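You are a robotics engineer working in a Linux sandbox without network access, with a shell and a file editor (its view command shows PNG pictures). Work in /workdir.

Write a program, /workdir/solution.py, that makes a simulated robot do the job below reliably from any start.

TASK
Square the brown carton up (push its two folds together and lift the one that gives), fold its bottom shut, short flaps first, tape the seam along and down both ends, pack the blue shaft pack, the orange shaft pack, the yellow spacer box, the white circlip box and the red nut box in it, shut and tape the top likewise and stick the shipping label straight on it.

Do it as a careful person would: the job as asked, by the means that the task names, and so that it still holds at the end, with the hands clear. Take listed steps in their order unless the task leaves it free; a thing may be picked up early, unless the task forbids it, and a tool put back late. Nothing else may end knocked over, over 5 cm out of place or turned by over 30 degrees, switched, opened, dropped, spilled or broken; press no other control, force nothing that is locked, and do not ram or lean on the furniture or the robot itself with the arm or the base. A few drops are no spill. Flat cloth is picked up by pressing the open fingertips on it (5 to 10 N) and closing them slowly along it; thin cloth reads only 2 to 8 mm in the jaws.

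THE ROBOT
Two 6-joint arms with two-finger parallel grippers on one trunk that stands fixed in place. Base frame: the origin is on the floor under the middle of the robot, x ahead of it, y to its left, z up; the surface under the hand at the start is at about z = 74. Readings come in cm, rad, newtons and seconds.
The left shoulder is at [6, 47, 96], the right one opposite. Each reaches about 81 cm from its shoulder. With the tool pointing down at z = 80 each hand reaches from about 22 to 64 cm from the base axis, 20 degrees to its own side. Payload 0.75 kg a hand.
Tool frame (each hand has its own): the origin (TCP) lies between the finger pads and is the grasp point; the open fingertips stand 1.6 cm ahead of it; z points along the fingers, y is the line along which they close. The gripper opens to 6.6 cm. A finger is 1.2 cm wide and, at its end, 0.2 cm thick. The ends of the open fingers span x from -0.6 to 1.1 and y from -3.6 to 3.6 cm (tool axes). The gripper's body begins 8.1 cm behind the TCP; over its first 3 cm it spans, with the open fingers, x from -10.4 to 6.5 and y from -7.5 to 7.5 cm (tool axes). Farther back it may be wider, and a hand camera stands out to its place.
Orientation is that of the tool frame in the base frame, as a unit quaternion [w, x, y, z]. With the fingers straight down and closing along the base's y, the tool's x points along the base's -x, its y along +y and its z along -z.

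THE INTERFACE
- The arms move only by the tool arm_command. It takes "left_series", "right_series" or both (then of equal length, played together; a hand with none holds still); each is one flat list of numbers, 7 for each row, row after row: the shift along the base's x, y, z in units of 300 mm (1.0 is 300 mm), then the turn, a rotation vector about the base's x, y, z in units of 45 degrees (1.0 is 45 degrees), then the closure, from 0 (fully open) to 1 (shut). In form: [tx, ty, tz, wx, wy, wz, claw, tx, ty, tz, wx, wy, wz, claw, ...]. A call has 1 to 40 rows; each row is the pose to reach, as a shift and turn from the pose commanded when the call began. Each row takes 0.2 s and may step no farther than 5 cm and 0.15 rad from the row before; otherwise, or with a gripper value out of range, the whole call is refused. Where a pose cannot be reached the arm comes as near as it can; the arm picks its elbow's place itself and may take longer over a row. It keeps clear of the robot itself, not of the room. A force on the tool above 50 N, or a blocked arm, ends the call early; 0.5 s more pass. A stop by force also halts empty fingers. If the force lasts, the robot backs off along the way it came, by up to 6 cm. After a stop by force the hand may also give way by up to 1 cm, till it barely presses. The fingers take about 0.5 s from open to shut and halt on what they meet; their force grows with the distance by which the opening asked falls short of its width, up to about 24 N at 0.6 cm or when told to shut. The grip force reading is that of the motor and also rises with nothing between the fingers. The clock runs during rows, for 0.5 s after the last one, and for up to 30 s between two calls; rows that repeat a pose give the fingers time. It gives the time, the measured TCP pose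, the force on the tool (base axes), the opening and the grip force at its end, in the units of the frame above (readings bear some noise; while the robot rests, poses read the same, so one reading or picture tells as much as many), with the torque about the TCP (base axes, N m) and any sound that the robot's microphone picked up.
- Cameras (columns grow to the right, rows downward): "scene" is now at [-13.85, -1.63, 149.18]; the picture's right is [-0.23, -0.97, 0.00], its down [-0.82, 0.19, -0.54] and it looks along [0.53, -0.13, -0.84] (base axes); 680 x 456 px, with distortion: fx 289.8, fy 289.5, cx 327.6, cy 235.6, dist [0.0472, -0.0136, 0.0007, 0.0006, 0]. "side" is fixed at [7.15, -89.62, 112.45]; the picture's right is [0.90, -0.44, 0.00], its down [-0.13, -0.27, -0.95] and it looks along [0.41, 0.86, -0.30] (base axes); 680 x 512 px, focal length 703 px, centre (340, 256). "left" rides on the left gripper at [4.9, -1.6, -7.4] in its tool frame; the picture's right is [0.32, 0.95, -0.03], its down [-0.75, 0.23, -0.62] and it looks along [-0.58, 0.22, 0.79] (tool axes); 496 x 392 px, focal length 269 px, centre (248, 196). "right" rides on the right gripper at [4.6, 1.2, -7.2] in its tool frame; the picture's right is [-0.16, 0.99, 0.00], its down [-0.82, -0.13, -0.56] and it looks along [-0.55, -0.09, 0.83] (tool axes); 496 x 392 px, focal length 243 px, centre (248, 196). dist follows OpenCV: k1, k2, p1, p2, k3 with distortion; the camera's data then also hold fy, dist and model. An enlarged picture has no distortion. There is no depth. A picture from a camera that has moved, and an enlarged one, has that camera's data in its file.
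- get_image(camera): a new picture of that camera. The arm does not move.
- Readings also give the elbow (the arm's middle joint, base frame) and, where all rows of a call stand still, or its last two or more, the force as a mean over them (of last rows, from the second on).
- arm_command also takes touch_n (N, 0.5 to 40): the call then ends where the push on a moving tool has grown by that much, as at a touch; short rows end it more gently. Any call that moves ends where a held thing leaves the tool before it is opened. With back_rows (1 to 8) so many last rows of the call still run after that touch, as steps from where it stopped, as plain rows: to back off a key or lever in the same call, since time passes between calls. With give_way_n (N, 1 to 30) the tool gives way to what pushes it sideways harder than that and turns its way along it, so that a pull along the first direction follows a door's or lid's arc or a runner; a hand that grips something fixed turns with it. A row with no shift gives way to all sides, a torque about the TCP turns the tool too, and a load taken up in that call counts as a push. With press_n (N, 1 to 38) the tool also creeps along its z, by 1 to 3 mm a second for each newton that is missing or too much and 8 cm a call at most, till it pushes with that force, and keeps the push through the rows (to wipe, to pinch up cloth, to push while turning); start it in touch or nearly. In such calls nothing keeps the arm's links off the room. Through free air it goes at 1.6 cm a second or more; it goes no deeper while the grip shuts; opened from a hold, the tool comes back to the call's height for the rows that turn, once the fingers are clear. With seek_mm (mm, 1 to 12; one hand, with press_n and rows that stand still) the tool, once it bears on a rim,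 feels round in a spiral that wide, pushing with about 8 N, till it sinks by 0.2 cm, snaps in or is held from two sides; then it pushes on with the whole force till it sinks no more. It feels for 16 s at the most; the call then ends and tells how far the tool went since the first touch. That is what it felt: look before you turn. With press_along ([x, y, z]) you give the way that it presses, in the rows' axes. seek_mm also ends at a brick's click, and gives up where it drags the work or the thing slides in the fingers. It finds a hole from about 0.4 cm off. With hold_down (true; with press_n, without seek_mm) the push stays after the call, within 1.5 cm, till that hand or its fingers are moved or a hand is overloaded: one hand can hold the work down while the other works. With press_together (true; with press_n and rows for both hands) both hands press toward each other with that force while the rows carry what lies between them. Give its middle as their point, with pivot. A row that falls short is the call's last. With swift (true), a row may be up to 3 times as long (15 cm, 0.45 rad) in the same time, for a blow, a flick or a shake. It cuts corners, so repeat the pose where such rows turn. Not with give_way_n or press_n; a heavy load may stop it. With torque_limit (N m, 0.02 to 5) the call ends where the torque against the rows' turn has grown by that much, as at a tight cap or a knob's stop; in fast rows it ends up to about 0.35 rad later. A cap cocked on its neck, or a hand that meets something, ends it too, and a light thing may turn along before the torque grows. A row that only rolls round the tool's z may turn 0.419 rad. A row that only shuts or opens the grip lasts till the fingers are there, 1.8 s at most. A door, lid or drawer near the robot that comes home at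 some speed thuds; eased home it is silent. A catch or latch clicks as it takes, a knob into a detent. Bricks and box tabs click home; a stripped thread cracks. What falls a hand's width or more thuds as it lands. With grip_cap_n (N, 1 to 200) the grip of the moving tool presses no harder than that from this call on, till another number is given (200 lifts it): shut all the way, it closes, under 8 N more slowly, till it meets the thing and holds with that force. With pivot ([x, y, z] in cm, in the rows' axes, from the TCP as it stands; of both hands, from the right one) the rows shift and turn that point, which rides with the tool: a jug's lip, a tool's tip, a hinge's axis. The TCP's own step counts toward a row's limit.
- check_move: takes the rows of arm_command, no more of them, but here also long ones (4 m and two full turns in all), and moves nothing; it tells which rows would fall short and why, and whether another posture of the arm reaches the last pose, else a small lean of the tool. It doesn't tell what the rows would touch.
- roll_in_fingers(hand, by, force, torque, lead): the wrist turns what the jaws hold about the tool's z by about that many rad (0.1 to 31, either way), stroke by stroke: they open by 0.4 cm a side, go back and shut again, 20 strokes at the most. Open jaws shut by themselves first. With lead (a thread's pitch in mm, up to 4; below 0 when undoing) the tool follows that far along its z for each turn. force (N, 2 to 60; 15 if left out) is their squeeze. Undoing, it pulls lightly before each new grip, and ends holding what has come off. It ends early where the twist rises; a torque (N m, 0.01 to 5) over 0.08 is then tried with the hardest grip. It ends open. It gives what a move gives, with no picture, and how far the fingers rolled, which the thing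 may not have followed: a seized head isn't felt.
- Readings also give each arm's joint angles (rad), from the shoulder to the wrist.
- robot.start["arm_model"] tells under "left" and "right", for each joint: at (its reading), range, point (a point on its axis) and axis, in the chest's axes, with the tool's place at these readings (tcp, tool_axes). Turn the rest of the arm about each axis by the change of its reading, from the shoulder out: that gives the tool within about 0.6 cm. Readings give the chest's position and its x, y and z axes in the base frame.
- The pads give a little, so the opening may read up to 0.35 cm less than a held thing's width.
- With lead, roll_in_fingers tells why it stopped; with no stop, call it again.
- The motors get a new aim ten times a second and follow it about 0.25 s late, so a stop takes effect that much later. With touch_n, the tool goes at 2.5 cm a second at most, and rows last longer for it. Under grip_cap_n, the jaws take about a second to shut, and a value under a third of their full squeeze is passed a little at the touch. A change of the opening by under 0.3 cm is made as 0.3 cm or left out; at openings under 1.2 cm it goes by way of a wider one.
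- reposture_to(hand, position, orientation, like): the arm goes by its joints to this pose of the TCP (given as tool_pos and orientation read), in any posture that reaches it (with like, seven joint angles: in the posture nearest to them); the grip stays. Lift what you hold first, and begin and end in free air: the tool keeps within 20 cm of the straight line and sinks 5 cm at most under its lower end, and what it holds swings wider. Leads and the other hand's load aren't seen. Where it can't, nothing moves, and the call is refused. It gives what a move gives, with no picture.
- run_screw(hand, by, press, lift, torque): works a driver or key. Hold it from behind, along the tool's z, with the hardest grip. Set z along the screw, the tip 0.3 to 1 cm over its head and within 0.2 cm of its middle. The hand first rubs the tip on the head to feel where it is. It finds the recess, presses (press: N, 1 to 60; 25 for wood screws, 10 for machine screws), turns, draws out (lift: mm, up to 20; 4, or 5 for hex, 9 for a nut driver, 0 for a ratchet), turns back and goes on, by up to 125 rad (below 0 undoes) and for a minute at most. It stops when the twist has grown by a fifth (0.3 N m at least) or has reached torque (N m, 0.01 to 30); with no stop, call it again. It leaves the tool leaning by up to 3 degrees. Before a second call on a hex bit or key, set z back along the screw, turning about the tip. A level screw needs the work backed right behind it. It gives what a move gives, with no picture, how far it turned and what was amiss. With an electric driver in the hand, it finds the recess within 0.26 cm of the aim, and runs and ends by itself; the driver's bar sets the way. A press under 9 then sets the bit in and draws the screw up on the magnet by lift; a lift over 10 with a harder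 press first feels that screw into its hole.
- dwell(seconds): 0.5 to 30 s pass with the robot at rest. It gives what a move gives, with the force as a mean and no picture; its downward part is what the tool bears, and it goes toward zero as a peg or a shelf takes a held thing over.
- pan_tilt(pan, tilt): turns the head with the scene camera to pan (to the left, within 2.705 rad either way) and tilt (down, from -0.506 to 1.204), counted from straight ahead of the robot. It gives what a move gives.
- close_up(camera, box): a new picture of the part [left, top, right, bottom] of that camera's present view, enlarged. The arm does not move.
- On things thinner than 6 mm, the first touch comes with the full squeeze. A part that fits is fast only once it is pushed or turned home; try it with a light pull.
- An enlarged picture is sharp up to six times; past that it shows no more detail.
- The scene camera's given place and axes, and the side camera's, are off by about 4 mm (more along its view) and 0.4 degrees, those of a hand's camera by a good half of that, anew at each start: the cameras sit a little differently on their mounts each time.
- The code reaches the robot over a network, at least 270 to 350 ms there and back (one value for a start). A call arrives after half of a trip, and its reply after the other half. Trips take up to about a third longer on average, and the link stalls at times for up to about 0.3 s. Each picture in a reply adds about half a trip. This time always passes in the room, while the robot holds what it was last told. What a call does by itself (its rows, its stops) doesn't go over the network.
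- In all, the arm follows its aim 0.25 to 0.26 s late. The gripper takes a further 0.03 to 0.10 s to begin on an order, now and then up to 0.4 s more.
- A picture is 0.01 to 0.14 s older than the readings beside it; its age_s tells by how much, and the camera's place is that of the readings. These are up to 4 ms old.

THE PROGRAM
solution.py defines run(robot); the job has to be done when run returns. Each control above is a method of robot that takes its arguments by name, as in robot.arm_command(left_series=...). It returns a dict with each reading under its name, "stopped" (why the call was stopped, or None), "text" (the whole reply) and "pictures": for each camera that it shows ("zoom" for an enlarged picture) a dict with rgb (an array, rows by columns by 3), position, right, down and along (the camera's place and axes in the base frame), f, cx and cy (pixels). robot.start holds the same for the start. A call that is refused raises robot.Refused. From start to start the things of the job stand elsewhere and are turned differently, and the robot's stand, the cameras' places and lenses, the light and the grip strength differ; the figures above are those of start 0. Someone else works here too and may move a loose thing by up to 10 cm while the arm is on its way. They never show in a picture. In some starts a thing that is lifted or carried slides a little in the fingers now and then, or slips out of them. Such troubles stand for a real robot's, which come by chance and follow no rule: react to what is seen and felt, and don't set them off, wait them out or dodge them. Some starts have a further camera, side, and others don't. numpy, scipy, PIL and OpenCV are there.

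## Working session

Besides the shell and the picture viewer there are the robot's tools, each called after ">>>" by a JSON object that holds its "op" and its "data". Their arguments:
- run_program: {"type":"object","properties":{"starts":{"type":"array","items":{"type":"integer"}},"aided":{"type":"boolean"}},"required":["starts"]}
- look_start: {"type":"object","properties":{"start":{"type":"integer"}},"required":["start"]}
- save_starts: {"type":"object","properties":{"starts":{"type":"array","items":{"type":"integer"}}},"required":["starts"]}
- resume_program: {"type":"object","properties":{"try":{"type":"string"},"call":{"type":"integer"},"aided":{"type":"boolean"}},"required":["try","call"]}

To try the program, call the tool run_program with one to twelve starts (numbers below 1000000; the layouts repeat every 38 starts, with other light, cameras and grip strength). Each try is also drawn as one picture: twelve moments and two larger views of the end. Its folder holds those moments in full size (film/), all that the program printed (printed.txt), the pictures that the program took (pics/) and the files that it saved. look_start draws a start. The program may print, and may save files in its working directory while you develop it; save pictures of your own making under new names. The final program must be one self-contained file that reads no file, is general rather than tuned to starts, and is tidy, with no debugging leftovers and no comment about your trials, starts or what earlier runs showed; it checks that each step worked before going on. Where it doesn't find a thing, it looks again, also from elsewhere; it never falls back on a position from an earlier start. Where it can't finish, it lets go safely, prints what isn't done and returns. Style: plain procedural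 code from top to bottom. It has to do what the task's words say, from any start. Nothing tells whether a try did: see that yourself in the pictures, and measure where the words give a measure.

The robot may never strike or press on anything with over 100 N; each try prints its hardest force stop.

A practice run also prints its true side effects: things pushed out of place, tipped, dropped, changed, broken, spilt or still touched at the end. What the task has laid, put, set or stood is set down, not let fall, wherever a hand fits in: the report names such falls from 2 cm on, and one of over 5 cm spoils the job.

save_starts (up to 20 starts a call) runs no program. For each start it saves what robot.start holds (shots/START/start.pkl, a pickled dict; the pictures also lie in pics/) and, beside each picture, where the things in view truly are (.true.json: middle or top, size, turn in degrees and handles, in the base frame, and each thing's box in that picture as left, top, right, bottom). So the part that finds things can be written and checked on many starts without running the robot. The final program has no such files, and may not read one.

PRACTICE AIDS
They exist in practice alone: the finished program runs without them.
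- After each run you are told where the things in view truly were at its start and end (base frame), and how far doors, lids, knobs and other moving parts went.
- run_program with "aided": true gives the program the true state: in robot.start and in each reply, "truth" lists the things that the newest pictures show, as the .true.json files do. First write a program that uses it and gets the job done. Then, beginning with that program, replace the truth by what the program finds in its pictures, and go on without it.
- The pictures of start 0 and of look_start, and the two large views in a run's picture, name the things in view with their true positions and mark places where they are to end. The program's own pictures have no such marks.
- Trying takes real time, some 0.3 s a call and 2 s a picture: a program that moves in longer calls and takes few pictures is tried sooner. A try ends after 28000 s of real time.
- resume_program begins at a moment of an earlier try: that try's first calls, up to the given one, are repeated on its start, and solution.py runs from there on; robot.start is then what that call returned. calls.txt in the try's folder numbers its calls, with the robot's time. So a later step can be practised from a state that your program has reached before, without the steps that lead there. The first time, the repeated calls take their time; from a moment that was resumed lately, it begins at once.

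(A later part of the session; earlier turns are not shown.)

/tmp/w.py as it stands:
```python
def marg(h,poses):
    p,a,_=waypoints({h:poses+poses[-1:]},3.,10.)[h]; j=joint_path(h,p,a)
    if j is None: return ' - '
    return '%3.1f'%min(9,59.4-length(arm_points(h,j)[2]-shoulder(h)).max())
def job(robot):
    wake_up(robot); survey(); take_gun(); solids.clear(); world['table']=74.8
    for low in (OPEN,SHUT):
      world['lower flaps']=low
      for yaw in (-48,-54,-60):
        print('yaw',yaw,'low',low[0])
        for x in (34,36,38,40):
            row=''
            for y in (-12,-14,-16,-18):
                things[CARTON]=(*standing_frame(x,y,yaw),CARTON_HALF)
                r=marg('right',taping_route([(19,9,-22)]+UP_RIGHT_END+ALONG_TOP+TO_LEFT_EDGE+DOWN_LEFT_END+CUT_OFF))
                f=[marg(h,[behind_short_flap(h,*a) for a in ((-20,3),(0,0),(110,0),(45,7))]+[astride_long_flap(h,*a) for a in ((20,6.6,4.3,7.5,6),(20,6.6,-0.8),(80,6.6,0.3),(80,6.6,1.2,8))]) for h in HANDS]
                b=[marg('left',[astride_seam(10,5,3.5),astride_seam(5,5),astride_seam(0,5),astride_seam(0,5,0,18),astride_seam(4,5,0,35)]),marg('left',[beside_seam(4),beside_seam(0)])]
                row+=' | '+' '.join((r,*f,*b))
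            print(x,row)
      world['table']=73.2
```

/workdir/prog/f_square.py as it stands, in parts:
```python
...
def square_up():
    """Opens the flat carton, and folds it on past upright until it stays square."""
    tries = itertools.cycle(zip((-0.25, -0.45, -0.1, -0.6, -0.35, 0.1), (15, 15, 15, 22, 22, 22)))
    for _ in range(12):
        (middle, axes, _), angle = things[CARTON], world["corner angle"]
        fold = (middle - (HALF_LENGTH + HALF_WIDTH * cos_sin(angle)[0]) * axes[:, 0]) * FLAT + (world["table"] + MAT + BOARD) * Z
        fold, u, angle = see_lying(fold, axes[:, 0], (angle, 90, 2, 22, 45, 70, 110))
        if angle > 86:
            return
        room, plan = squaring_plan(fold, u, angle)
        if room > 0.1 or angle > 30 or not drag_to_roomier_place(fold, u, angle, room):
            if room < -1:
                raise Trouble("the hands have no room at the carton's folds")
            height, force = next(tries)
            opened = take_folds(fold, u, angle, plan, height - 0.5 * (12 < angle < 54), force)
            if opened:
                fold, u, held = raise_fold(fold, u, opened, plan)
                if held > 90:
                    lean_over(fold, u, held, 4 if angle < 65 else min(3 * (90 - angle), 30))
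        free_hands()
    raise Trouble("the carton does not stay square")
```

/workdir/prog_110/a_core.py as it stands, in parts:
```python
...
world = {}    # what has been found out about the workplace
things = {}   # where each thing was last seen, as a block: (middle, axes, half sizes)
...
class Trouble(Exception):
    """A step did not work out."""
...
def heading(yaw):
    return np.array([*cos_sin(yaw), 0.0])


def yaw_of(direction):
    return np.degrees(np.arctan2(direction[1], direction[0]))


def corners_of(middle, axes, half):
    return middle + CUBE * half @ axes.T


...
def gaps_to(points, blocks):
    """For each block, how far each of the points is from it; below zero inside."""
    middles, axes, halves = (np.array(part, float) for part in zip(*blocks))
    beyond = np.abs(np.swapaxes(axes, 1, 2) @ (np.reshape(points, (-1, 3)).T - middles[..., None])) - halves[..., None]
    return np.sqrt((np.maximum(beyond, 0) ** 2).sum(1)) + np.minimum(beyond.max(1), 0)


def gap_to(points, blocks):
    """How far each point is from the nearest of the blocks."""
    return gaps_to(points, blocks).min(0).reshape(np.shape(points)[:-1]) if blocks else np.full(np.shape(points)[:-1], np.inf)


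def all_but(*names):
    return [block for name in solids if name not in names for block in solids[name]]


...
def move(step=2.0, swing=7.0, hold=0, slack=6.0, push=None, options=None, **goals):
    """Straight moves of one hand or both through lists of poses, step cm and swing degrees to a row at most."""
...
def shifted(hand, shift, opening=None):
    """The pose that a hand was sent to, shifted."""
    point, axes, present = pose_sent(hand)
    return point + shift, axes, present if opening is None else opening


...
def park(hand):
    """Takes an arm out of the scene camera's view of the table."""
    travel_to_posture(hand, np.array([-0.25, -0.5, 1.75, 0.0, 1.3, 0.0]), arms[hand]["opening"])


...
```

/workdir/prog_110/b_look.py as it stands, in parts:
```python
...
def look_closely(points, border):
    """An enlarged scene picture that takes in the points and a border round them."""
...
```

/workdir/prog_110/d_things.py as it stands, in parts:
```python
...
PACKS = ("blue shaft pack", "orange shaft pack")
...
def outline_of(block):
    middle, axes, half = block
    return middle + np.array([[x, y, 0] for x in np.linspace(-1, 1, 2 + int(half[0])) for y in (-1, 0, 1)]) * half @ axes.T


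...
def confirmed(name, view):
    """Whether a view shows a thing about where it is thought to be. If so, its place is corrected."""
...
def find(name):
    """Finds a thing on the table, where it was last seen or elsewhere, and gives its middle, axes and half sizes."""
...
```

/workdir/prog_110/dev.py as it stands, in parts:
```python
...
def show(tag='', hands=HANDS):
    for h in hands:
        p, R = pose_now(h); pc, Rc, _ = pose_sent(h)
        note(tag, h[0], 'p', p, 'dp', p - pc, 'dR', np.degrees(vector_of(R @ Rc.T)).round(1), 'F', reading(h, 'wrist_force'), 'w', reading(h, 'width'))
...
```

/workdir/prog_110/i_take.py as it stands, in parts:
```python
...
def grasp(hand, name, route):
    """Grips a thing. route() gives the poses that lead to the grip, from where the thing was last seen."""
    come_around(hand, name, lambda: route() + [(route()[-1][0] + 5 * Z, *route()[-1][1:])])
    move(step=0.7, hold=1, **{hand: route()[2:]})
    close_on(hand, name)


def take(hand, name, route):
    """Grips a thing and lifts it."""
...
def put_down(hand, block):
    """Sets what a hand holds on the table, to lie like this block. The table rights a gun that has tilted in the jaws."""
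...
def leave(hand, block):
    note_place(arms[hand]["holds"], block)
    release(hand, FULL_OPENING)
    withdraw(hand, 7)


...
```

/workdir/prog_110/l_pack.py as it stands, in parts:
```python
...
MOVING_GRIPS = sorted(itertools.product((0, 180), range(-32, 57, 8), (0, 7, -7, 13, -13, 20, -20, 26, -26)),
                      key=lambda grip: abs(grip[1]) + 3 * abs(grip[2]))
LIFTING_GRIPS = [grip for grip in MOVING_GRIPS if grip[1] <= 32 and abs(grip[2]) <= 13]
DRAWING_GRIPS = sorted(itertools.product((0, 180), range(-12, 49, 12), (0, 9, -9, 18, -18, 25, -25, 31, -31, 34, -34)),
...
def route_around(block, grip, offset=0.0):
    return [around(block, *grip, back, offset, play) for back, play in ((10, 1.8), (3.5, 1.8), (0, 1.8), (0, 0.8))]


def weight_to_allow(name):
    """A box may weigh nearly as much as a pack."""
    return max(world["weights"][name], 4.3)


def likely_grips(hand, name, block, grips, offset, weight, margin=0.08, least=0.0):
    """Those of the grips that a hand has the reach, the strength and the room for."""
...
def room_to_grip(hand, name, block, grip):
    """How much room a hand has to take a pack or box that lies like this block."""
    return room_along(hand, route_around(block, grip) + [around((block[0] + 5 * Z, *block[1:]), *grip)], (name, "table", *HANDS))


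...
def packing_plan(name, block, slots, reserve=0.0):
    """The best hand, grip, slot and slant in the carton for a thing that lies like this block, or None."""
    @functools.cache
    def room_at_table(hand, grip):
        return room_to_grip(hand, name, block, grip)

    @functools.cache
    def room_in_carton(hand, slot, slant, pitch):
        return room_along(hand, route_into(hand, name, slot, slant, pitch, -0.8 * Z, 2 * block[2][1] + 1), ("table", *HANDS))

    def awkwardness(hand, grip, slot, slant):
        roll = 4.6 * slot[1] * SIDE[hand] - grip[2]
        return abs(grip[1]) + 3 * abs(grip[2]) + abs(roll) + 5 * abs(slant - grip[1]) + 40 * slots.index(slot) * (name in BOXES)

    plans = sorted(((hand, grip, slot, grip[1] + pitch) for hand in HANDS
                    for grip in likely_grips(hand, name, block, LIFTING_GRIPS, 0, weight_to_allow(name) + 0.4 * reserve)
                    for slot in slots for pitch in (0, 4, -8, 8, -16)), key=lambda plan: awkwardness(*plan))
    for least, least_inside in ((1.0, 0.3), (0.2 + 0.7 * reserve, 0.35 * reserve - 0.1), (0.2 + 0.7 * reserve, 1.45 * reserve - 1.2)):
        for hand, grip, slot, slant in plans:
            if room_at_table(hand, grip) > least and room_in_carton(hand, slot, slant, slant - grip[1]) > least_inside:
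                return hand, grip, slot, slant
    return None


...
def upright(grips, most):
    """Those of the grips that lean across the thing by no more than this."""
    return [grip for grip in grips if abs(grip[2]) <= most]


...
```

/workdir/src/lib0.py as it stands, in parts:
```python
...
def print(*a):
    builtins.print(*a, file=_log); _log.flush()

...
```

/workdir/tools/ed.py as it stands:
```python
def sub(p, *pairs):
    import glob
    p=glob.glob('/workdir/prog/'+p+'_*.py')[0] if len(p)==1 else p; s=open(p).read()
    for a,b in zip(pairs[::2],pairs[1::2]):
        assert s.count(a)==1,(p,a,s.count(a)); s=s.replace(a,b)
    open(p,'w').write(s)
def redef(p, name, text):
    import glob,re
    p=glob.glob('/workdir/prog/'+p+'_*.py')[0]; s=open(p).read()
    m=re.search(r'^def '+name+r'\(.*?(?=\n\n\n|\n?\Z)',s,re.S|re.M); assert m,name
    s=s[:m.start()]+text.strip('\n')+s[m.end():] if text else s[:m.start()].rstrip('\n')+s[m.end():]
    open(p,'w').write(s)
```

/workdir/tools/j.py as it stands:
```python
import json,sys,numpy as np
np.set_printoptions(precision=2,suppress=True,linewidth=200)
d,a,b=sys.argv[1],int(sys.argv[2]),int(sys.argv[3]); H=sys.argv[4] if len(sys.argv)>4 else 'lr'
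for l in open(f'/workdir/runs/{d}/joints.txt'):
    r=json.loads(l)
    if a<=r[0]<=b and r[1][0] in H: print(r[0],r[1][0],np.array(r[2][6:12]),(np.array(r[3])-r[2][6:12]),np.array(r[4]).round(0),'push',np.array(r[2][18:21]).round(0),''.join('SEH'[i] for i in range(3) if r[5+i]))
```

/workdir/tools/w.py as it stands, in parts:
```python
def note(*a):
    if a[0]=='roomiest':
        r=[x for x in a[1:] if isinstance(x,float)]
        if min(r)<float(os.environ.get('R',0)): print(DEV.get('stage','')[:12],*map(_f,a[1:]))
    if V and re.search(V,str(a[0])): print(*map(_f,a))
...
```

```bash
cd /workdir && python3 - <<'E'
exec(open('/workdir/tools/ed.py').read())
sub('f','(-0.25, -0.45, -0.1, -0.6, -0.35, 0.1)','(-0.2, -0.4, -0.05, -0.55, -0.3, 0.1)')
import glob,re,collections
st=collections.Counter()
for f in sorted(glob.glob('/workdir/runs/*/log.txt')):
    if int(f.split('/')[-2][:3])<95: continue
    L=open(f).read().split('\n')
    for i,l in enumerate(L):
        m=re.match(r'\d+ (aside|plan) (\w+ \w+ box) \(?(\w+) \((-?\d+) (-?\d+) (-?\d+)\)',l)
        if m:
            seg=[]
            for x in L[i+1:i+25]:
                if re.match(r'\d+ (aside|plan|CKPT)',x): break
                seg.append(x)
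            tr=[x[:110] for x in seg if 'TROUBLE' in x]
            ws=[x.split()[-1] for x in seg if re.match(r'\d+ (grip|trial|lifted|down) ',x)]
            st[abs(int(m.group(6))),bool(tr)]+=1
            if abs(int(m.group(6)))>=13 or (tr and 'moved' not in tr[0]): print(f.split('/')[-2],l[:75],ws,tr)
print(sorted(st.items()))
E
```

```text
095_start19 141 aside red nut box left (0 0 0) [44.07  9.41 76.68] [34.   25.   76.68]  ['0.0'] ['146 TROUBLE the red nut box is not in the jaws (make_room:2138 clear_boxes:2128 move_aside:2104 take:1602 clos']
095_start19 178 aside red nut box left (0 0 26) [51.48  4.27 76.68] [52.   23.   76.68] ['5.92', '5.44', '5.44'] []
095_start36 156 aside yellow spacer box left (0 8 -13) [49.45  1.71 75.85] [49.   25.   ['5.52', '5.5', '5.5'] []
095_start7 461 plan yellow spacer box (left (180 32 -13) (8.70 0 -1.70) 32) ['5.35', '4.93', '4.93', '4.93'] []
096_start1 441 aside yellow spacer box left (0 0 20) [38.87 33.34 75.37] [41.   37.    ['5.7', '5.04', '5.04'] []
096_start1 467 aside red nut box left (0 32 0) [28.   32.   75.39] [25.   33.   75.39] ['5.04', '5.04', '5.04'] ['494 TROUBLE the orange shaft pack is out of reach (pack:2256 draw_nearer:2162 cleared_drawing_plan:2157)']
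096_start15 711 aside red nut box left (0 0 26) [47.18 20.76 76.87] [39.   34.   76.87] ['5.4', '4.86', '4.86'] []
096_start15 812 plan white circlip box (left (180 -8 0) (-8.20 0 -1.70) -8) ['4.65', '4.65'] ['820 TROUBLE stopped in row 4 (left hand): the held thing left the tool; the commanded pose is now the measured']
096_start19 685 aside white circlip box left (0 0 20) [36.06 15.99 76.31] [42.   24.    ['5.6', '5.56', '5.56'] []
096_start19 701 plan white circlip box (left (180 24 -13) (0.30 0 -1.70) 24) ['5.4', '5.36', '5.36', '5.32'] []
096_start28 386 aside red nut box left (0 -16 13) [47.39 24.61 75.73] [28.   39.   75.7 ['5.68', '5.64', '5.64'] ['397 TROUBLE stopped in row 7 (left hand): the held thing left the tool; the commanded pose is now the measured']
096_start28 414 aside red nut box left (0 -16 13) [47.43 24.83 75.73] [28.   39.   75.7 [] ['417 TROUBLE the red nut box was moved (pack:2256 draw_nearer:2162 cleared_drawing_plan:2154 clear_boxes:2229 m']
096_start28 434 aside red nut box left (0 -16 13) [47.43 24.83 75.73] [28.   39.   75.7 [] ['437 TROUBLE the red nut box was moved (pack:2256 draw_nearer:2162 cleared_drawing_plan:2154 clear_boxes:2229 m']
096_start36 157 aside yellow spacer box left (0 8 -13) [49.5   1.71 75.92] [49.   25.   ['5.52', '5.5', '5.5'] []
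097_start11 142 aside white circlip box left (180 0 -13) [50.5   9.9  75.39] [30.   22. ['5.13', '4.86'] ['150 TROUBLE the left arm does not reach (make_room:2273 clear_boxes:2265 move_aside:2243 take:1695 move:479)']
097_start15 390 aside red nut box left (180 8 -26) [47.21 20.85 76.61] [37.   39.   76. ['5.46'] ['398 TROUBLE stopped in row 5 (left hand): the held thing left the tool; the commanded pose is now the measured']
097_start15 418 aside red nut box left (0 16 26) [48.73 19.07 76.65] [38.   37.   76.65 ['5.46', '4.83', '4.83'] []
097_start15 468 aside red nut box left (0 0 0) [38.02 37.41 76.65] [31.   32.   76.65]  ['4.68', '4.68', '4.68'] ['480 TROUBLE stopped in row 7 (left hand): the force on the tool passed its limit at 50 N (the readings are fro']
097_start2 379 aside white circlip box left (0 0 0) [44.65 35.58 75.05] [33.   42.   7 ['4.5', '4.5', '4.5'] ['416 TROUBLE the blue shaft pack is out of reach (pack:2312 draw_nearer:2198 cleared_drawing_plan:2193)']
097_start20 487 plan yellow spacer box (left (0 32 0) (8.80 0 -1.70) 32) [] ['492 TROUBLE the fingers do not get round the yellow spacer box (pack:2318 take:1688 grasp:1683 close_on:1664)']
097_start21 434 aside red nut box left (0 -24 0) [37.   37.34 75.25] [34.   39.   75.25 ['0.0'] ['440 TROUBLE the red nut box is not in the jaws (pack:2312 draw_nearer:2198 cleared_drawing_plan:2190 clear_box']
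097_start21 458 aside red nut box left (0 -24 7) [36.88 27.81 75.23] [34.   39.   75.23 ['4.69', '4.69', '4.69'] ['478 TROUBLE the left arm does not reach (pack:2312 draw_nearer:2208 move:479)']
097_start23 415 aside white circlip box left (180 24 0) [31.78 33.1  75.25] [30.   38.  ['4.86', '4.86', '4.86'] ["424 TROUBLE left hand out of reach, approached as far as the arm can: row 17 (row 17: the arm can't take that "]
097_start26 372 aside white circlip box left (180 8 -26) [48.58 26.56 76.12] [43.   31. ['5.95', '5.65', '5.62'] []
097_start26 423 aside red nut box left (0 0 0) [33.3  30.18 76.2 ] [49.  38.  76.2] 120 ['5.1', '5.1', '5.1'] ['444 TROUBLE the left arm does not reach (pack:2312 draw_nearer:2209 move:479)']
097_start28 398 aside red nut box left (0 -16 13) [47.4  24.58 75.78] [28.   39.   75.7 ['5.64', '5.64', '5.64'] []
105_start11 143 aside white circlip box left (180 0 -13) [50.51  9.88 75.5 ] [30.  22.  ['5.13', '4.84', '4.84'] []
105_start11 160 aside red nut box left (0 40 20) [66.2  11.73 75.55] [44.   34.   75.55 [] ['165 TROUBLE the fingers do not get round the red nut box (make_room:2346 clear_boxes:2338 move_aside:2316 take']
105_start11 182 aside red nut box left (0 40 20) [66.2  11.74 75.55] [44.   34.   75.55 [] ['187 TROUBLE the fingers do not get round the red nut box (make_room:2346 clear_boxes:2338 move_aside:2316 take']
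105_start11 204 aside red nut box left (0 40 20) [66.2  11.74 75.55] [44.   34.   75.55 [] ['209 TROUBLE the fingers do not get round the red nut box (make_room:2346 clear_boxes:2338 move_aside:2316 take']
105_start11 226 aside red nut box left (0 40 20) [66.2  11.73 75.55] [44.   34.   75.55 ['5.3', '5.28', '5.28'] []
105_start13 157 aside yellow spacer box left (180 24 13) [29.13 11.47 75.1 ] [29.  24.  ['5.45', '5.05'] ['166 TROUBLE stopped in row 4 (left hand): the held thing left the tool; the commanded pose is now the measured']
105_start13 183 aside yellow spacer box left (0 0 -7) [28.79 11.97 75.1 ] [28.  24.  75 ['5.05', '5.05', '5.05'] ['194 TROUBLE stopped in row 20 (left hand): the held thing left the tool; the commanded pose is now the measure']
105_start14 499 plan red nut box (left (0 8 0) (0.30 0 -1.70) 8) ['5.13', '5.13', '5.13'] ['509 TROUBLE stopped in row 5 (left hand): the held thing left the tool; the commanded pose is now the measured']
105_start26 377 aside white circlip box left (180 8 -26) [48.62 26.56 76.09] [43.   31. ['5.95', '5.65', '5.65'] []
105_start4 172 aside white circlip box left (0 0 13) [48.12  2.59 76.71] [38.   17.    ['4.42', '4.21', '3.99'] []
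105_start4 527 plan white circlip box (left (0 32 0) (8.80 0 -1.70) 40) ['3.9'] ['538 TROUBLE the white circlip box is not in the jaws (pack:2393 take:1715 grasp:1710 close_on:1698)']
105_start4 553 plan white circlip box (left (0 32 0) (8.80 0 -1.70) 40) ['3.9'] ['564 TROUBLE the white circlip box is not in the jaws (pack:2393 take:1715 grasp:1710 close_on:1698)']
105_start8 465 aside yellow spacer box left (0 -16 -20) [35.13 16.21 75.97] [32.   17. ['5.48', '5.3', '5.3'] []
109_start11 142 aside white circlip box left (180 0 -13) [50.6   9.92 75.51] [30.   22. ['5.26', '5.26', '5.26'] ['156 TROUBLE stopped in row 7 (left hand): the held thing left the tool; the commanded pose is now the measured']
109_start11 174 aside red nut box left (0 40 26) [66.3  11.78 75.56] [43.   35.   75.56 [] ['179 TROUBLE the fingers do not get round the red nut box (make_room:2397 clear_boxes:2389 move_aside:2367 take']
109_start11 196 aside red nut box left (0 40 26) [66.43 11.9  75.56] [43.   35.   75.56 [] ['201 TROUBLE the fingers do not get round the red nut box (make_room:2397 clear_boxes:2389 move_aside:2367 take']
109_start11 218 aside red nut box left (0 40 26) [66.43 11.9  75.56] [43.   35.   75.56 [] ['223 TROUBLE the fingers do not get round the red nut box (make_room:2397 clear_boxes:2389 move_aside:2367 take']
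109_start11 240 aside red nut box left (0 40 26) [66.43 11.9  75.56] [43.   35.   75.56 [] ['245 TROUBLE the fingers do not get round the red nut box (make_room:2397 clear_boxes:2389 move_aside:2367 take']
109_start18 411 aside yellow spacer box left (0 0 20) [34.62 20.93 76.73] [28.   32.    ['5.47', '5.24', '5.24'] ['421 TROUBLE stopped in row 27 (left hand): the held thing left the tool; the commanded pose is now the measure']
109_start27 159 aside yellow spacer box left (0 0 0) [46.88 10.3  75.46] [28.   23.   7 ['4.97', '4.97', '4.97'] ['169 TROUBLE stopped in row 4 (left hand): the force on the tool passed its limit at 50 N (the readings are fro']
109_start27 190 aside yellow spacer box left (0 0 7) [46.93 10.54 75.47] [28.   23.   7 ['5.12', '5.12'] ['198 TROUBLE the yellow spacer box is too heavy at this reach (make_room:2397 clear_boxes:2389 move_aside:2367 ']
109_start27 215 aside yellow spacer box left (0 8 13) [46.94 10.95 75.47] [28.   23.    ['5.38', '5.15', '5.15'] ['225 TROUBLE stopped in row 11 (left hand): the held thing left the tool; the commanded pose is now the measure']
109_start4 173 aside white circlip box left (0 0 13) [48.22  2.59 76.58] [46.   25.    ['4.8', '4.62', '4.62'] []
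109_start44 423 aside red nut box left (180 0 0) [30.9  25.94 75.59] [41.   31.   75.59 ['4.76', '4.76', '4.76'] ['446 TROUBLE the orange shaft pack is not in the jaws (pack:2436 draw_nearer:2289)']
109_start44 498 aside yellow spacer box left (0 -8 7) [59.07 31.64 75.59] [31.   26.    [] ['503 TROUBLE the fingers do not get round the yellow spacer box (pack:2434 move_aside:2367 take:1761 grasp:1756']
109_start50 154 aside yellow spacer box left (0 0 7) [47.96 17.88 76.2 ] [44.  20.  76. [] ['159 TROUBLE the fingers do not get round the yellow spacer box (make_room:2397 clear_boxes:2389 move_aside:236']
110_start26 159 aside white circlip box left (0 0 26) [48.39 26.36 75.99] [30.   20.    ['5.95'] ['168 TROUBLE stopped in row 6 (left hand): the held thing left the tool; the commanded pose is now the measured']
110_start35 488 plan white circlip box (left (180 -8 0) (-8.20 0 -1.70) -8) ['4.67', '4.67', '4.67'] ['498 TROUBLE stopped in row 5 (left hand): the held thing left the tool; the commanded pose is now the measured']
110_start37 529 plan white circlip box (left (0 -8 -13) (-8.20 0 -1.70) -8) ['5.23', '4.98', '4.98', '4.87'] []
110_start44 423 aside red nut box left (180 0 0) [30.99 25.94 75.67] [41.   31.   75.67 ['4.76', '4.76', '4.76'] ['446 TROUBLE the orange shaft pack is not in the jaws (pack:2467 draw_nearer:2313)']
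110_start44 517 plan yellow spacer box (left (180 24 -13) (8.80 0 -1.70) 24) ['5.27', '4.92', '4.78'] ['527 TROUBLE stopped in row 17 (left hand): the held thing left the tool; the commanded pose is now the measure']
[((0, False), 204), ((0, True), 20), ((7, False), 24), ((7, True), 6), ((13, False), 9), ((13, True), 8), ((20, False), 4), ((20, True), 4), ((26, False), 5), ((26, True), 6)]
```

```bash
cd /workdir && cat > /tmp/e2.py <<'E'
exec(open('/workdir/tools/ed.py').read())
redef('l','move_aside','''
def shifting_plan(name, hand, grip):
    """The shortest free shift of a box to where the hand need not lean across it, or None."""
    block, squared = things[name], (*grip[:2], 0)
    least_gaps = np.minimum(gaps_to(outline_of(block), all_but(name)).min(1) - 0.3, 0.8)
    least_room = min(room_to_grip(hand, name, block, grip) - 0.3, 0.3)
    for far, yaw in itertools.product(range(2, 21), range(0, 360, 15)):
        stages = [(block[0] + way * heading(yaw), *block[1:]) for way in np.linspace(1, far, far // 2 + 1)]
        if (gap_to(stages[-1][0], [world["table top"]]) < -4 and likely_grips(hand, name, stages[-1], [squared], 0, world["weights"][name])
                and (gaps_to([outline_of(stage) for stage in stages], all_but(name)).min(1) > least_gaps).all()
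                and room_to_grip(hand, name, stages[-1], squared) > 0.9
                and all(room_to_grip(hand, name, stage, grip) > least_room for stage in stages)):
            return far * heading(yaw)
    return None


def shift_box(name, hand, grip, shift):
    """Shifts a box just above the table, so that it cannot fall."""
    grasp(hand, name, lambda: route_around(things[name], grip))
    move(step=0.6, **{hand: [shifted(hand, way) for way in (0.5 * Z, shift + 0.5 * Z, shift)]})
    show("shifted", [hand])  # dev
    leave(hand, (things[name][0] + shift, *things[name][1:]))
    park(hand)
    find(name)


def move_aside(name, hand, grip, goal):
    """Carries a box to the goal. From fingers that lean across it, it drops easily; these only shift it to where it can be gripped squarely."""
    note("aside", name, hand, grip, things[name][0], goal[0], yaw_of(goal[1][:, 0]))  # dev
    if abs(grip[2]) > 7 and (shift := shifting_plan(name, hand, grip)) is not None:
        note("SHIFT", shift)  # dev
        shift_box(name, hand, grip, shift)
        grip = (*grip[:2], 0)
    if abs(grip[2]) > 7: note("NOSHIFT")  # dev
    take(hand, name, lambda: route_around(things[name], grip))
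    put_down(hand, goal)
    park(hand)
''')
sub('l','''likely_grips(hand, name, block, LIFTING_GRIPS, 0, weight_to_allow(name) + 0.4 * reserve)''','''likely_grips(hand, name, block, grips, 0, weight_to_allow(name) + 0.4 * reserve)''',
'''    plans = sorted(((hand, grip, slot, grip[1] + pitch)''','''    grips = upright(LIFTING_GRIPS, 13 if name in PACKS else 7)
    plans = sorted(((hand, grip, slot, grip[1] + pitch)''',
'''[grip for grip in MOVING_GRIPS if grip[1] <= 32 and abs(grip[2]) <= 13]''','''[grip for grip in MOVING_GRIPS if grip[1] <= 32]''')
E
python3 /tmp/e2.py; cat tools/dryall.sh; cat tools/w.py; cat tools/fakes.py
```

```text
#!/bin/bash
# dryall.sh exp.py [starts]: two processes; output sorted in /tmp/all.txt
cd /workdir; E=$1; shift; S=${@:-$(seq 0 37)}; export OMP_NUM_THREADS=1 OPENBLAS_NUM_THREADS=1; rm -f /tmp/dry_*.txt
echo $S | tr ' ' '\n' | xargs -P2 -I{} sh -c "timeout ${T:-200} python3 -u tools/dry3.py $E {} > /tmp/dry_{}.txt 2>&1"
for s in $S; do echo "[$s] $(sed 's/ shaft pack//; s/ spacer box\| circlip box\| nut box//; s/.run:[0-9]*., //g; s/.dev_trouble:[0-9]*., //; s/^ *//' /tmp/dry_$s.txt | tr '\n' ';')"; done > /tmp/all.txt
def note(*a):
    if a[0]=='roomiest':
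        r=[x for x in a[1:] if isinstance(x,float)]
        if min(r)<float(os.environ.get('R',0)): print(DEV.get('stage','')[:12],*map(_f,a[1:]))
    if V and re.search(V,str(a[0])): print(*map(_f,a))
def dev_steps(steps):
    for n in PACKS: world['weights'][n]=float(os.environ.get('S',5.5))
    return [s for s in steps if not (os.environ.get('NP') and 'packing the' in s[0])]
def dev_trouble(t): raise t
job=run
def explain(hand,poses,ignore=AT_WORK):
    points,axes,op=waypoints({hand:poses+poses[-1:]},3.0,10.0)[hand]; o=postures_for(hand,points,axes); m=joint_margin(o)
    for k in range(len(o)): print(hand,points[k],o[k,0],o[k,1,3:],m[k],clearance(hand,o[k,:1],op.max(),ignore))
if os.environ.get('X'):
    _mr=most_room
    def most_room(hand,options,route,ignore=(),enough=1.5):
        options=list(options); r=_mr(hand,options,route,ignore,enough)
        if r[0]<0: print(r); explain(hand,route(*r[1]),ignore); sys.exit()
        return r
def spotted(n,*a):
    note_place(n,things[n]); return True
def dev_gun(*a): pass
def gripped(*a): return True
def heard(s): return 9
def see_in_hand(h): pass
def dev_inside(h): pass
def worst(hand,poses,ignore=AT_WORK):
    p,a,op=waypoints({hand:poses+poses[-1:]},3.0,10.0)[hand]; j=joint_path(hand,p,a)
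    if j is None:
        o=postures_for(hand,p,a); m=joint_margin(o).max(1); k=m.argmin(); return 'unreach %d/%d'%(k,len(m)),o[k,0].round(2),round(m[k],2)
    c=clearance(hand,j,op.max(),ignore); k=c.argmin(); P,r=arm_balls(hand,j[k:k+1],op.max()); P=P[0]
    g={n:gap_to(P,b)-r for n,b in solids.items() if n not in ignore}; g['plat']=np.hypot(np.maximum(P[:,0]-18,0),np.maximum(P[:,2]-83.5,0))-1.2-r
    if 'table' not in ignore: g['table']=P[:,2]-world['table']-r
    n=min(g,key=lambda n:g[n].min()); return '%.1f at %d/%d'%(c[k],k,len(c)),n,int(g[n].argmin()),round(float(g[n].min()),1)
def dev_label(t): pass

def snap(extra=()):
    k=4; im=np.full((290,400,3),255,np.uint8)
    def px(p): return np.int32(np.c_[(55-p[:,1])*k,(86-p[:,0])*k])
    def poly(b,c,t=-1):
        h=cv2.convexHull(px(corners_of(*b))); cv2.fillConvexPoly(im,h,c) if t<0 else cv2.polylines(im,[h],True,c,1)
    col={'blue':(0,80,255),'orange':(255,140,0),'yellow':(220,200,0),'white':(150,150,150),'red':(230,0,0),'brown':(200,160,110)}
    poly(world['table top'],(232,232,240)); poly(world['mat'],(200,230,200))
    for n in things:
        for b in solids.get(n,[]): poly(b,(40,40,40) if n==LABEL else col[n.split()[0]],1 if b[2][2]<0.1 else -1)
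    for P in ('packing place','taping place'): poly((*standing_frame(*world[P]),CARTON_HALF),(0,150,0),1)
    for b in extra: poly(b,(255,0,255),1)
    for h in HANDS: cv2.circle(im,px(shoulder(h)[None])[0].tolist(),int(58*k),(170,170,255),1)
    cv2.putText(im,str(Rb.s),(3,285),0,0.6,(0,0,0),2); cv2.rectangle(im,(0,0),(399,289),(0,0,0),1); np.save(f'/tmp/snap_{Rb.s}.npy',im)
confirmed=spotted
def tape_shows(v,spots): return np.full(len(spots),world['upper flaps'][2]>72)
def see_label_in_hand(r): return (0,0)
def label_lies_straight(): return True
def dev_near(*a): pass

_rk=rake_nearer
def rake_nearer(n):
    p=raking_plan(n); _rk(n); r=raking_route(n,*p[1]); m,R,h=things[n]; d=r[3][0]-r[2][0]; d=d-unit(d)*0.8
    if n in BOXES or not p[1][1]: note_place(n,(m+d,R,h))
    else:
        e=np.sign((r[2][0]-m)@R[:,0]); a=m-e*h[0]*R[:,0]; b=m+e*h[0]*R[:,0]+d; note_place(n,((a+b)/2,turn(Z,yaw_of(e*(b-a))),h))
```

```bash
cd /workdir && python3 - <<'E'
exec(open('/workdir/tools/ed.py').read())
sub('l','''    park(hand)
    find(name)


def move_aside''','''    park(hand)
    if not confirmed(name, look_closely(corners_of(*things[name]), 5)):
        raise Trouble(f"the {name} has not come along")


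def move_aside''')
E
time V='SHIFT|SWING|drag$|rake' T=250 tools/dryall.sh tools/w.py; cut -c1-260 /tmp/all.txt
```

```text
[0] 0 ok 1134 405 11.1;
[1] 1 ok 1195 423 12.5;
[2] standing it  left -0.29 (49 4);2 ok 1161 417 11.2;
[3] 3 ok 1164 419 11.3;
[4] 4 ok 1259 453 13.4;
[5] 5 ok 1189 423 11.8;
[6] 6 ok 1182 426 12.9;
[7] 7 ok 1151 408 13.0;
[8] NOSHIFT;8 ok 1231 445 12.9;
[9] 9 ok 1228 435 11.4;
[10] squaring the 0.89 (36 40) -1.50 25 -99.00 0 inf;squaring the 2.16 (20 20) -0.74 25 1.23 0 inf;squaring the 1.96 (30 40) 1.89 25 -99.00 0 inf;squaring the 1.75 (36 40) -0.35 25 -99.00 0 inf;drag {left:0 right:0} ([0.7 0.1 0.4] [ 0.   0.2 -1.1]);10 ok 1173 
[11] 11 ok 1201 440 11.8;
[12] 12 ok 1137 411 10.6;
[13] 13 ok 1241 439 13.5;
[14] squaring the 3.58 (20 0) -0.31 25 2.00 6 inf;squaring the 4.03 (20 0) -0.22 25 1.58 2 inf;squaring the 4.76 (20 0) -0.18 25 2.80 2 inf;drag {left:0 right:0} ([0.8 0.  0.6] [-0.3  0.3 -0.1]);14 ok 1164 415 10.2;
[15] 15 ok 1187 431 14.9;
[16] 16 ok 1127 405 11.0;
[17] 17 ok 1273 453 13.1;
[18] 18 ok 1201 436 14.1;
[19] squaring the -99.00 (20 0) 2.78 33 -99.00 0 inf;squaring the 2.14 (30 40) 2.49 33 -1.32 0 inf;drag {left:0 right:0} ([ 0.   0.  -0.2] [ 0.4 -0.1  1. ]);19 ok 1200 429 10.9;
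[20] 20 ok 1299 474 15.0;
[21] 21 ok 1181 409 10.8;
[22] 22 ok 1163 418 20.6;
[23] 23 ok 1190 421 11.7;
[24] squaring the 1.56 (25 40) -1.70 25 -99.00 0 inf;drag {left:0 right:0} ([-0.6  1.8 -0.7] [0.8 0.3 1. ]);24 ok 1250 453 11.6;
[25] 25 ok 1208 427 10.9;
[26] SHIFT [-3.  0.  0.];SHIFT [7.79 4.5  0.  ];26 ok 1295 483 12.5;
[27] 27 ok 1153 407 10.6;
[28] SHIFT [-0.52 -1.93  0.  ];28 ok 1217 441 11.9;
[29] 29 ok 1169 416 9.8;
[30] 30 ok 1154 413 10.1;
[31] 31 ok 1148 413 10.3;
[32] squaring the 5.64 (20 0) -0.32 25 1.97 4 inf;drag {left:0 right:0} ([-0.1  0.2  0. ] [ 1.  -0.4  0. ]);32 ok 1225 445 11.2;
[33] 33 ok 1243 458 13.1;
[34] turning it o left -0.07 (0 17);34 ok 1187 420 10.5;
[35] 35 ok 1131 400 10.7;
[36] 36 ok 1178 419 11.8;
[37] squaring the 0.41 (36 40) 1.74 33 -99.00 0 inf;squaring the 1.63 (30 20) 2.05 33 -0.23 2 inf;squaring the 1.23 (36 40) 0.56 25 -99.00 0 inf;squaring the 1.64 (25 0) 6.16 33 -0.12 8 inf;drag {left:0 right:0} ([-0.1  0.1 -0.8] [ 0.  -0.1 -0.2]);standing it 
real	3m57.688s
user	7m44.097s
sys	0m4.265s
```

```bash
cd /workdir && grep -vc ' ok ' /tmp/all.txt; sed -n 100,147p runs/110_start26/log.txt | cut -c1-230; python3 tools/j.py 110_start26 294 300 r
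```

```text
0
278 CKPT shutting and taping its bottom t 643.30 cpu 61.71
279 carton fit [ 37.53 -16.5  -52.14  89.61  -0.1   -1.58 -40.76  -1.37] 0.80 0.62
279  carton (30.60 -21.40 87.70) -52.00 90  {leftB:-3.6}
282 carton fit [ 37.55 -16.51 -52.08  89.64  -0.43  -1.52   0.88  -3.86] 0.80 0.70
282  carton (30.60 -21.40 87.70) -52.00 90  {leftB:-3.6}
285 shorts carton (30.80 -21.50 87.70) -52.00 90  {leftB:104.8 rightB:110.9}
289 carton fit [ 37.73 -16.65 -51.92  88.9    0.26  43.98   0.33  55.  ] 0.88 0.87
289  carton (30.80 -21.50 87.70) -52.00 90  {leftB:54.8 rightB:58.4}
292 rolled l p [35.11 -8.01 95.01] dp [-0.57 -0.04 -0.22] dR [-1.8  2.8  1.1] F [-2.1  8.7 20.7] w 6.38
292 rolled r p [ 39.56 -24.72  95.17] dp [ 0.15  0.32 -0.06] dR [ 1.8 -2.5  1.4] F [-7.9 -1.6 20.5] w 6.4
293  carton (30.40 -21.20 87.70) -53.00 90  {backB:42.4 frontB:42.7 leftB:93.5 rightB:93.9}
294 ! (stopped in row 12 (right hand): the held thing left the tool; the commanded pose is now the measured one)
295 closed l p [34.77 -7.64 93.3 ] dp [-0.14 -0.08 -0.02] dR [ 0.2 -0.  -0.1] F [  7.3 -17.   11.5] w 2.35
295 closed r p [ 40.3  -24.99  93.41] dp [-0.24  0.75  0.1 ] dR [ 1.6 -0.5  0.9] F [ 0.2  8.2 10.6] w 2.08
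296 carton fit [ 37.59 -16.35 -54.33  91.96  70.36  90.01  72.28  90.  ] 1.00 0.76
296  carton (30.70 -21.20 87.70) -54.00 90  {backB:72.3 backwall:87.7 frontB:73.1 leftB:93.2 leftwall:92.3 rightB:92.9 rightwall:92.3}
296 CKPT  t 694.80 cpu 66.36
298 ! (stopped in row 10 (right hand): the arm was blocked; the commanded pose is now the measured one)
299 TROUBLE stopped in row 10 (right hand): the arm was blocked; the commanded pose is now the measured one (seal:2045 fold_shut:1689 press_long_flaps_down:1657 leave_long_flap:1652 move:505 follow:373 go_on_after:402)
299 CKPT trouble t 702.40 cpu 66.39
318 carton fit [ 40.91 -17.46 -61.93  97.52  19.32  55.   -11.85  55.  ] 0.23 0.23
318  carton (26.80 -31.70 87.70) -51.00 90  {backB:40.2 frontB:33.6 leftB:86.6 rightB:85.9}
319 carton fit [ 33.52 -26.57 -50.21  89.72  12.45  90.14  40.03  90.  ] 0.82 0.72
319  carton (26.80 -31.70 87.70) -51.00 90  {backB:40.2 frontB:33.6 leftB:86.6 rightB:85.9}
320 carton fit [ 33.52 -26.58 -50.21  89.97  14.79  90.37  40.46  90.  ] 0.83 0.70
320  carton (26.80 -31.70 87.70) -51.00 90  {backB:40.2 frontB:33.6 leftB:86.6 rightB:85.9}
321 tape [ 0.99  0.99  1.47  0.51  0.18 -7.33 -3.51 -3.01 -0.    0.45  0.7 ]
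321 roomiest left 1.97 (-180 -17)
321 roomiest right 1.68 (40 17)
324 carton fit [ 33.74 -26.89 -50.88  83.26  10.33  90.01  39.88  90.  ] 0.80 0.51
324  carton (26.80 -31.70 87.70) -51.00 90  {backB:40.2 frontB:33.6 leftB:86.6 rightB:85.9}
327 squeeze l p [ 24.62 -15.8   89.8 ] dp [ 0.11 -0.03 -0.06] dR [ 0.1  0.3 -0. ] F [-10.2  21.2   3.4] w 6.6
327 squeeze r p [ 42.45 -37.34  89.83] dp [-0.07  0.06 -0.03] dR [ 0.1 -0.6 -0.1] F [ 13.1 -13.3  -4.6] w 6.6
329 carried l p [29.22 -5.93 90.85] dp [ 0.01 -0.09  0.19] dR [-0.5 -0.2  0. ] F [-6.1  0.5 -6.1] w 6.6
329 carried r p [ 46.28 -28.06  90.49] dp [-0.07  0.11 -0.17] dR [0.2 0.  0.4] F [ -2.4 -12.1   2.6] w 6.6
330  carton (30.80 -21.90 88.60) -53.00 90  {backB:39.1 frontB:33.6 leftB:86.3 rightB:85.9}
334 carton fit [ 37.92 -16.97 -52.53  90.08  34.03  91.46  38.41  90.  ] 0.97 0.88
334  carton (31.00 -21.80 87.70) -53.00 90  {backB:38.8 frontB:33.6 leftB:86.2 rightB:85.9}
337 carton fit [ 37.93 -17.   -52.53  90.    33.81  90.    38.56  90.  ] 0.98 0.90
337  carton (31.00 -21.80 87.70) -53.00 90  {backB:38.8 frontB:33.6 leftB:86.2 rightB:85.9}
340 rolled l p [34.97 -9.07 95.11] dp [-1.16 -0.64 -0.12] dR [-0.3  0.7 -0.8] F [-2.2  6.7 22.5] w 6.3
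340 rolled r p [ 40.12 -25.46  95.2 ] dp [ 0.4   0.05 -0.03] dR [ 1.  -1.3 -0. ] F [-3.8 -1.6 19.6] w 6.38
341  carton (30.30 -21.30 87.70) -54.00 90  {backB:47.8 frontB:44.6 leftB:93.4 rightB:94.4}
342 closed l p [34.9  -8.28 93.37] dp [-0.31 -0.41  0.05] dR [-0.1 -0.5 -0.4] F [ 5.  -9.1 24.4] w 2.38
342 closed r p [ 40.68 -25.8   93.25] dp [ 0.03  0.31 -0.07] dR [-0.1  0.1 -0. ] F [-3.2  2.4 25.2] w 2.0
343 carton fit [ 37.54 -16.55 -55.76  91.24  71.63  90.    73.16  90.  ] 1.00 0.76
343  carton (30.50 -21.20 87.70) -56.00 90  {backB:73.0 backwall:88.3 frontB:75.6 leftB:93.0 leftwall:91.7 rightB:94.1 rightwall:91.7}
343 CKPT  t 807.60 cpu 83.47
294 r [ 0.15  0.54  1.56  0.86  1.71 -0.86] [ 0.01  0.    0.    0.02  0.   -0.04] [ 0. -2.  1.] push [  0.   0. -26.] SE
295 r [ 0.15  0.54  1.56  0.86  1.71 -0.86] [ 0.01  0.    0.    0.02 -0.   -0.02] [ 0.  8. 11.] push [  0.   0. -26.] 
297 r [ 0.17  0.45  1.64  0.89  1.68 -0.83] [ 0.01 -0.   -0.    0.   -0.01 -0.  ] [13.  3.  1.] push [0. 0. 0.] 
298 r [ 0.02  0.56  1.41  0.83  1.85 -0.82] [ 0.15  0.01  0.03  0.04 -0.03  0.  ] [12. -1.  4.] push [0. 0. 0.] S
```

```bash
cd /workdir && grep -n -B9 -A14 "do not stay apart" runs/110_start27/log.txt | cut -c1-200; grep -n -B14 -A3 "TROUBLE" runs/110_start25/log.txt | cut -c1-200 | tail -22
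```

```text
185-380 carton fit [ 34.87  -0.52 -89.84  87.98  -0.     0.75   2.69   0.56] 1.00 1.00
186-380  carton (42.10 -1.00 79.00) -90.00 90  {backwall:88.0 leftwall:92.0 rightwall:92.0}
187-380 CKPT spreading its flaps t 913.20 cpu 69.15
188-381 carton fit [ 34.86  -0.52 -89.83  88.01  -0.     0.8    2.61   0.48] 0.95 0.95
189-381  carton (42.10 -1.00 79.00) -90.00 90  {backwall:88.0 leftwall:92.0 rightwall:92.0}
190-384 carton fit [ 34.87  -0.47 -89.85  88.27   0.     0.65   2.78   0.9 ] 1.00 0.79
191-384  carton (42.10 -1.00 79.00) -90.00 90  {backwall:88.0 leftwall:92.0 rightwall:92.0}
192-389 carton fit [ 35.13  -0.4  -92.52  88.06  -0.   -14.76  -7.46 -14.89] 0.94 0.94
193-389  carton (42.40 -1.30 79.00) -93.00 90  {}
194:389 TROUBLE the flaps do not stay apart (splay_flaps:2125)
195-389 CKPT trouble t 951.30 cpu 70.94
196-400 carton fit [ 35.13  -0.39 -92.56  88.08   0.   -14.78  -7.44 -14.83] 0.94 0.94
197-400  carton (42.40 -1.30 79.00) -93.00 90  {}
198-403 carton fit [ 35.14  -0.34 -92.64  88.37  -0.   -15.03  -7.36 -14.41] 1.00 0.74
199-403  carton (42.40 -1.30 79.00) -93.00 90  {backT:-9.4 backwall:88.0 frontT:-10.0 leftT:-15.4 leftwall:92.0 rightT:-15.2 rightwall:92.0}
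200-408 carton fit [ 35.28  -0.42 -94.05  88.09 -15.   -15.58  -8.41 -15.47] 0.93 0.93
201-408  carton (42.50 -1.50 79.00) -94.00 90  {}
202-408 CKPT packing the blue shaft pack t 1006.20 cpu 72.83
203-409 carton fit [ 35.27  -0.42 -94.03  88.07 -15.   -15.53  -8.39 -15.57] 0.93 0.93
204-409  carton (42.50 -1.50 79.00) -94.00 90  {}
205-410 not spotted blue shaft pack scene
206-410 spotted blue shaft pack scene 1.00 0.35 [60.36 -3.57 75.11] -71.30 err [-0.13  0.11 -0.17] 0.70
207-410 search 154 1
208-411 spotted yellow spacer box scene 1.00 1.00 [27.92 23.11 75.55] -90.00 err [-0.37 -0.01 -0.03] 0.00
396-673 ! (heard: rip, rip)
397-674 rolled true [-12.28  -0.23   6.09] model [-12.69   0.02   6.01] sent [-13.3   -0.     6.15] w 2.17 carton [ 0.22 16.31  0.07] 13 
398-676 in hand red tape gun [ 0.03 -0.08  0.33  0.56  0.49  0.51] 0.96 0.44 (off [ 0.13 -0.21  0.22])
399-677 seen true [-15.41  -0.43   4.9 ] model [-15.72  -0.41   4.42] sent [-15.71  -0.15   4.62] w 2.17 carton [ 0.22 16.31  0.07] 13 
400-679 ! (heard: rip)
401-680 on -0.13 true [-14.91   0.05   4.18] model [-14.7    0.07   4.42] sent [-14.57   0.     4.54] w 2.2 carton [ 0.22 16.31  0.07] 14 
402-681 ! (heard: rip)
403-682 on 0.22 true [-14.76  -0.27   1.66] model [-14.7   -0.17   1.73] sent [-14.92  -0.     1.93] w 2.23 carton [ 0.22 16.31  0.07] 15 
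404-683 ! (heard: rip, snap, rip)
405-684 rolled true [-14.77  -0.31  -0.55] model [-14.54  -0.12  -0.41] sent [-14.7   0.    0. ] w 2.23 carton [ 0.22 16.31  0.07] 17 snap
406-685 ! (heard: rip, snap)
407-687 in hand red tape gun [-0.06 -0.02 -0.02  0.76 -0.51 -2.36] 0.99 0.21 (off [ 0.02 -0.23  0.26])
408-688 seen true [-20.41  -0.29   0.43] model [-19.99  -0.21   0.49] sent [-20.  -0.   1.] w 2.26 carton [ 0.22 16.31  0.07] 18 snapsnap
409-693 ! (stopped in row 38 (right hand): the held thing left the tool; the commanded pose is now the measured one)
410:694 TROUBLE stopped in row 38 (right hand): the held thing left the tool; the commanded pose is now the measured one (seal:2048 put_down:1829 travel:586 travel_to_posture:578 follow:373 go_on_afte
411-694 CKPT trouble t 1598.80 cpu 109.29
412-708 carton fit [ 38.74 -15.99 -52.57  88.14  90.    92.2   91.66  90.  ] 1.00 1.00
413-708  carton (44.70 -11.20 80.20) -53.00 90  {}
```

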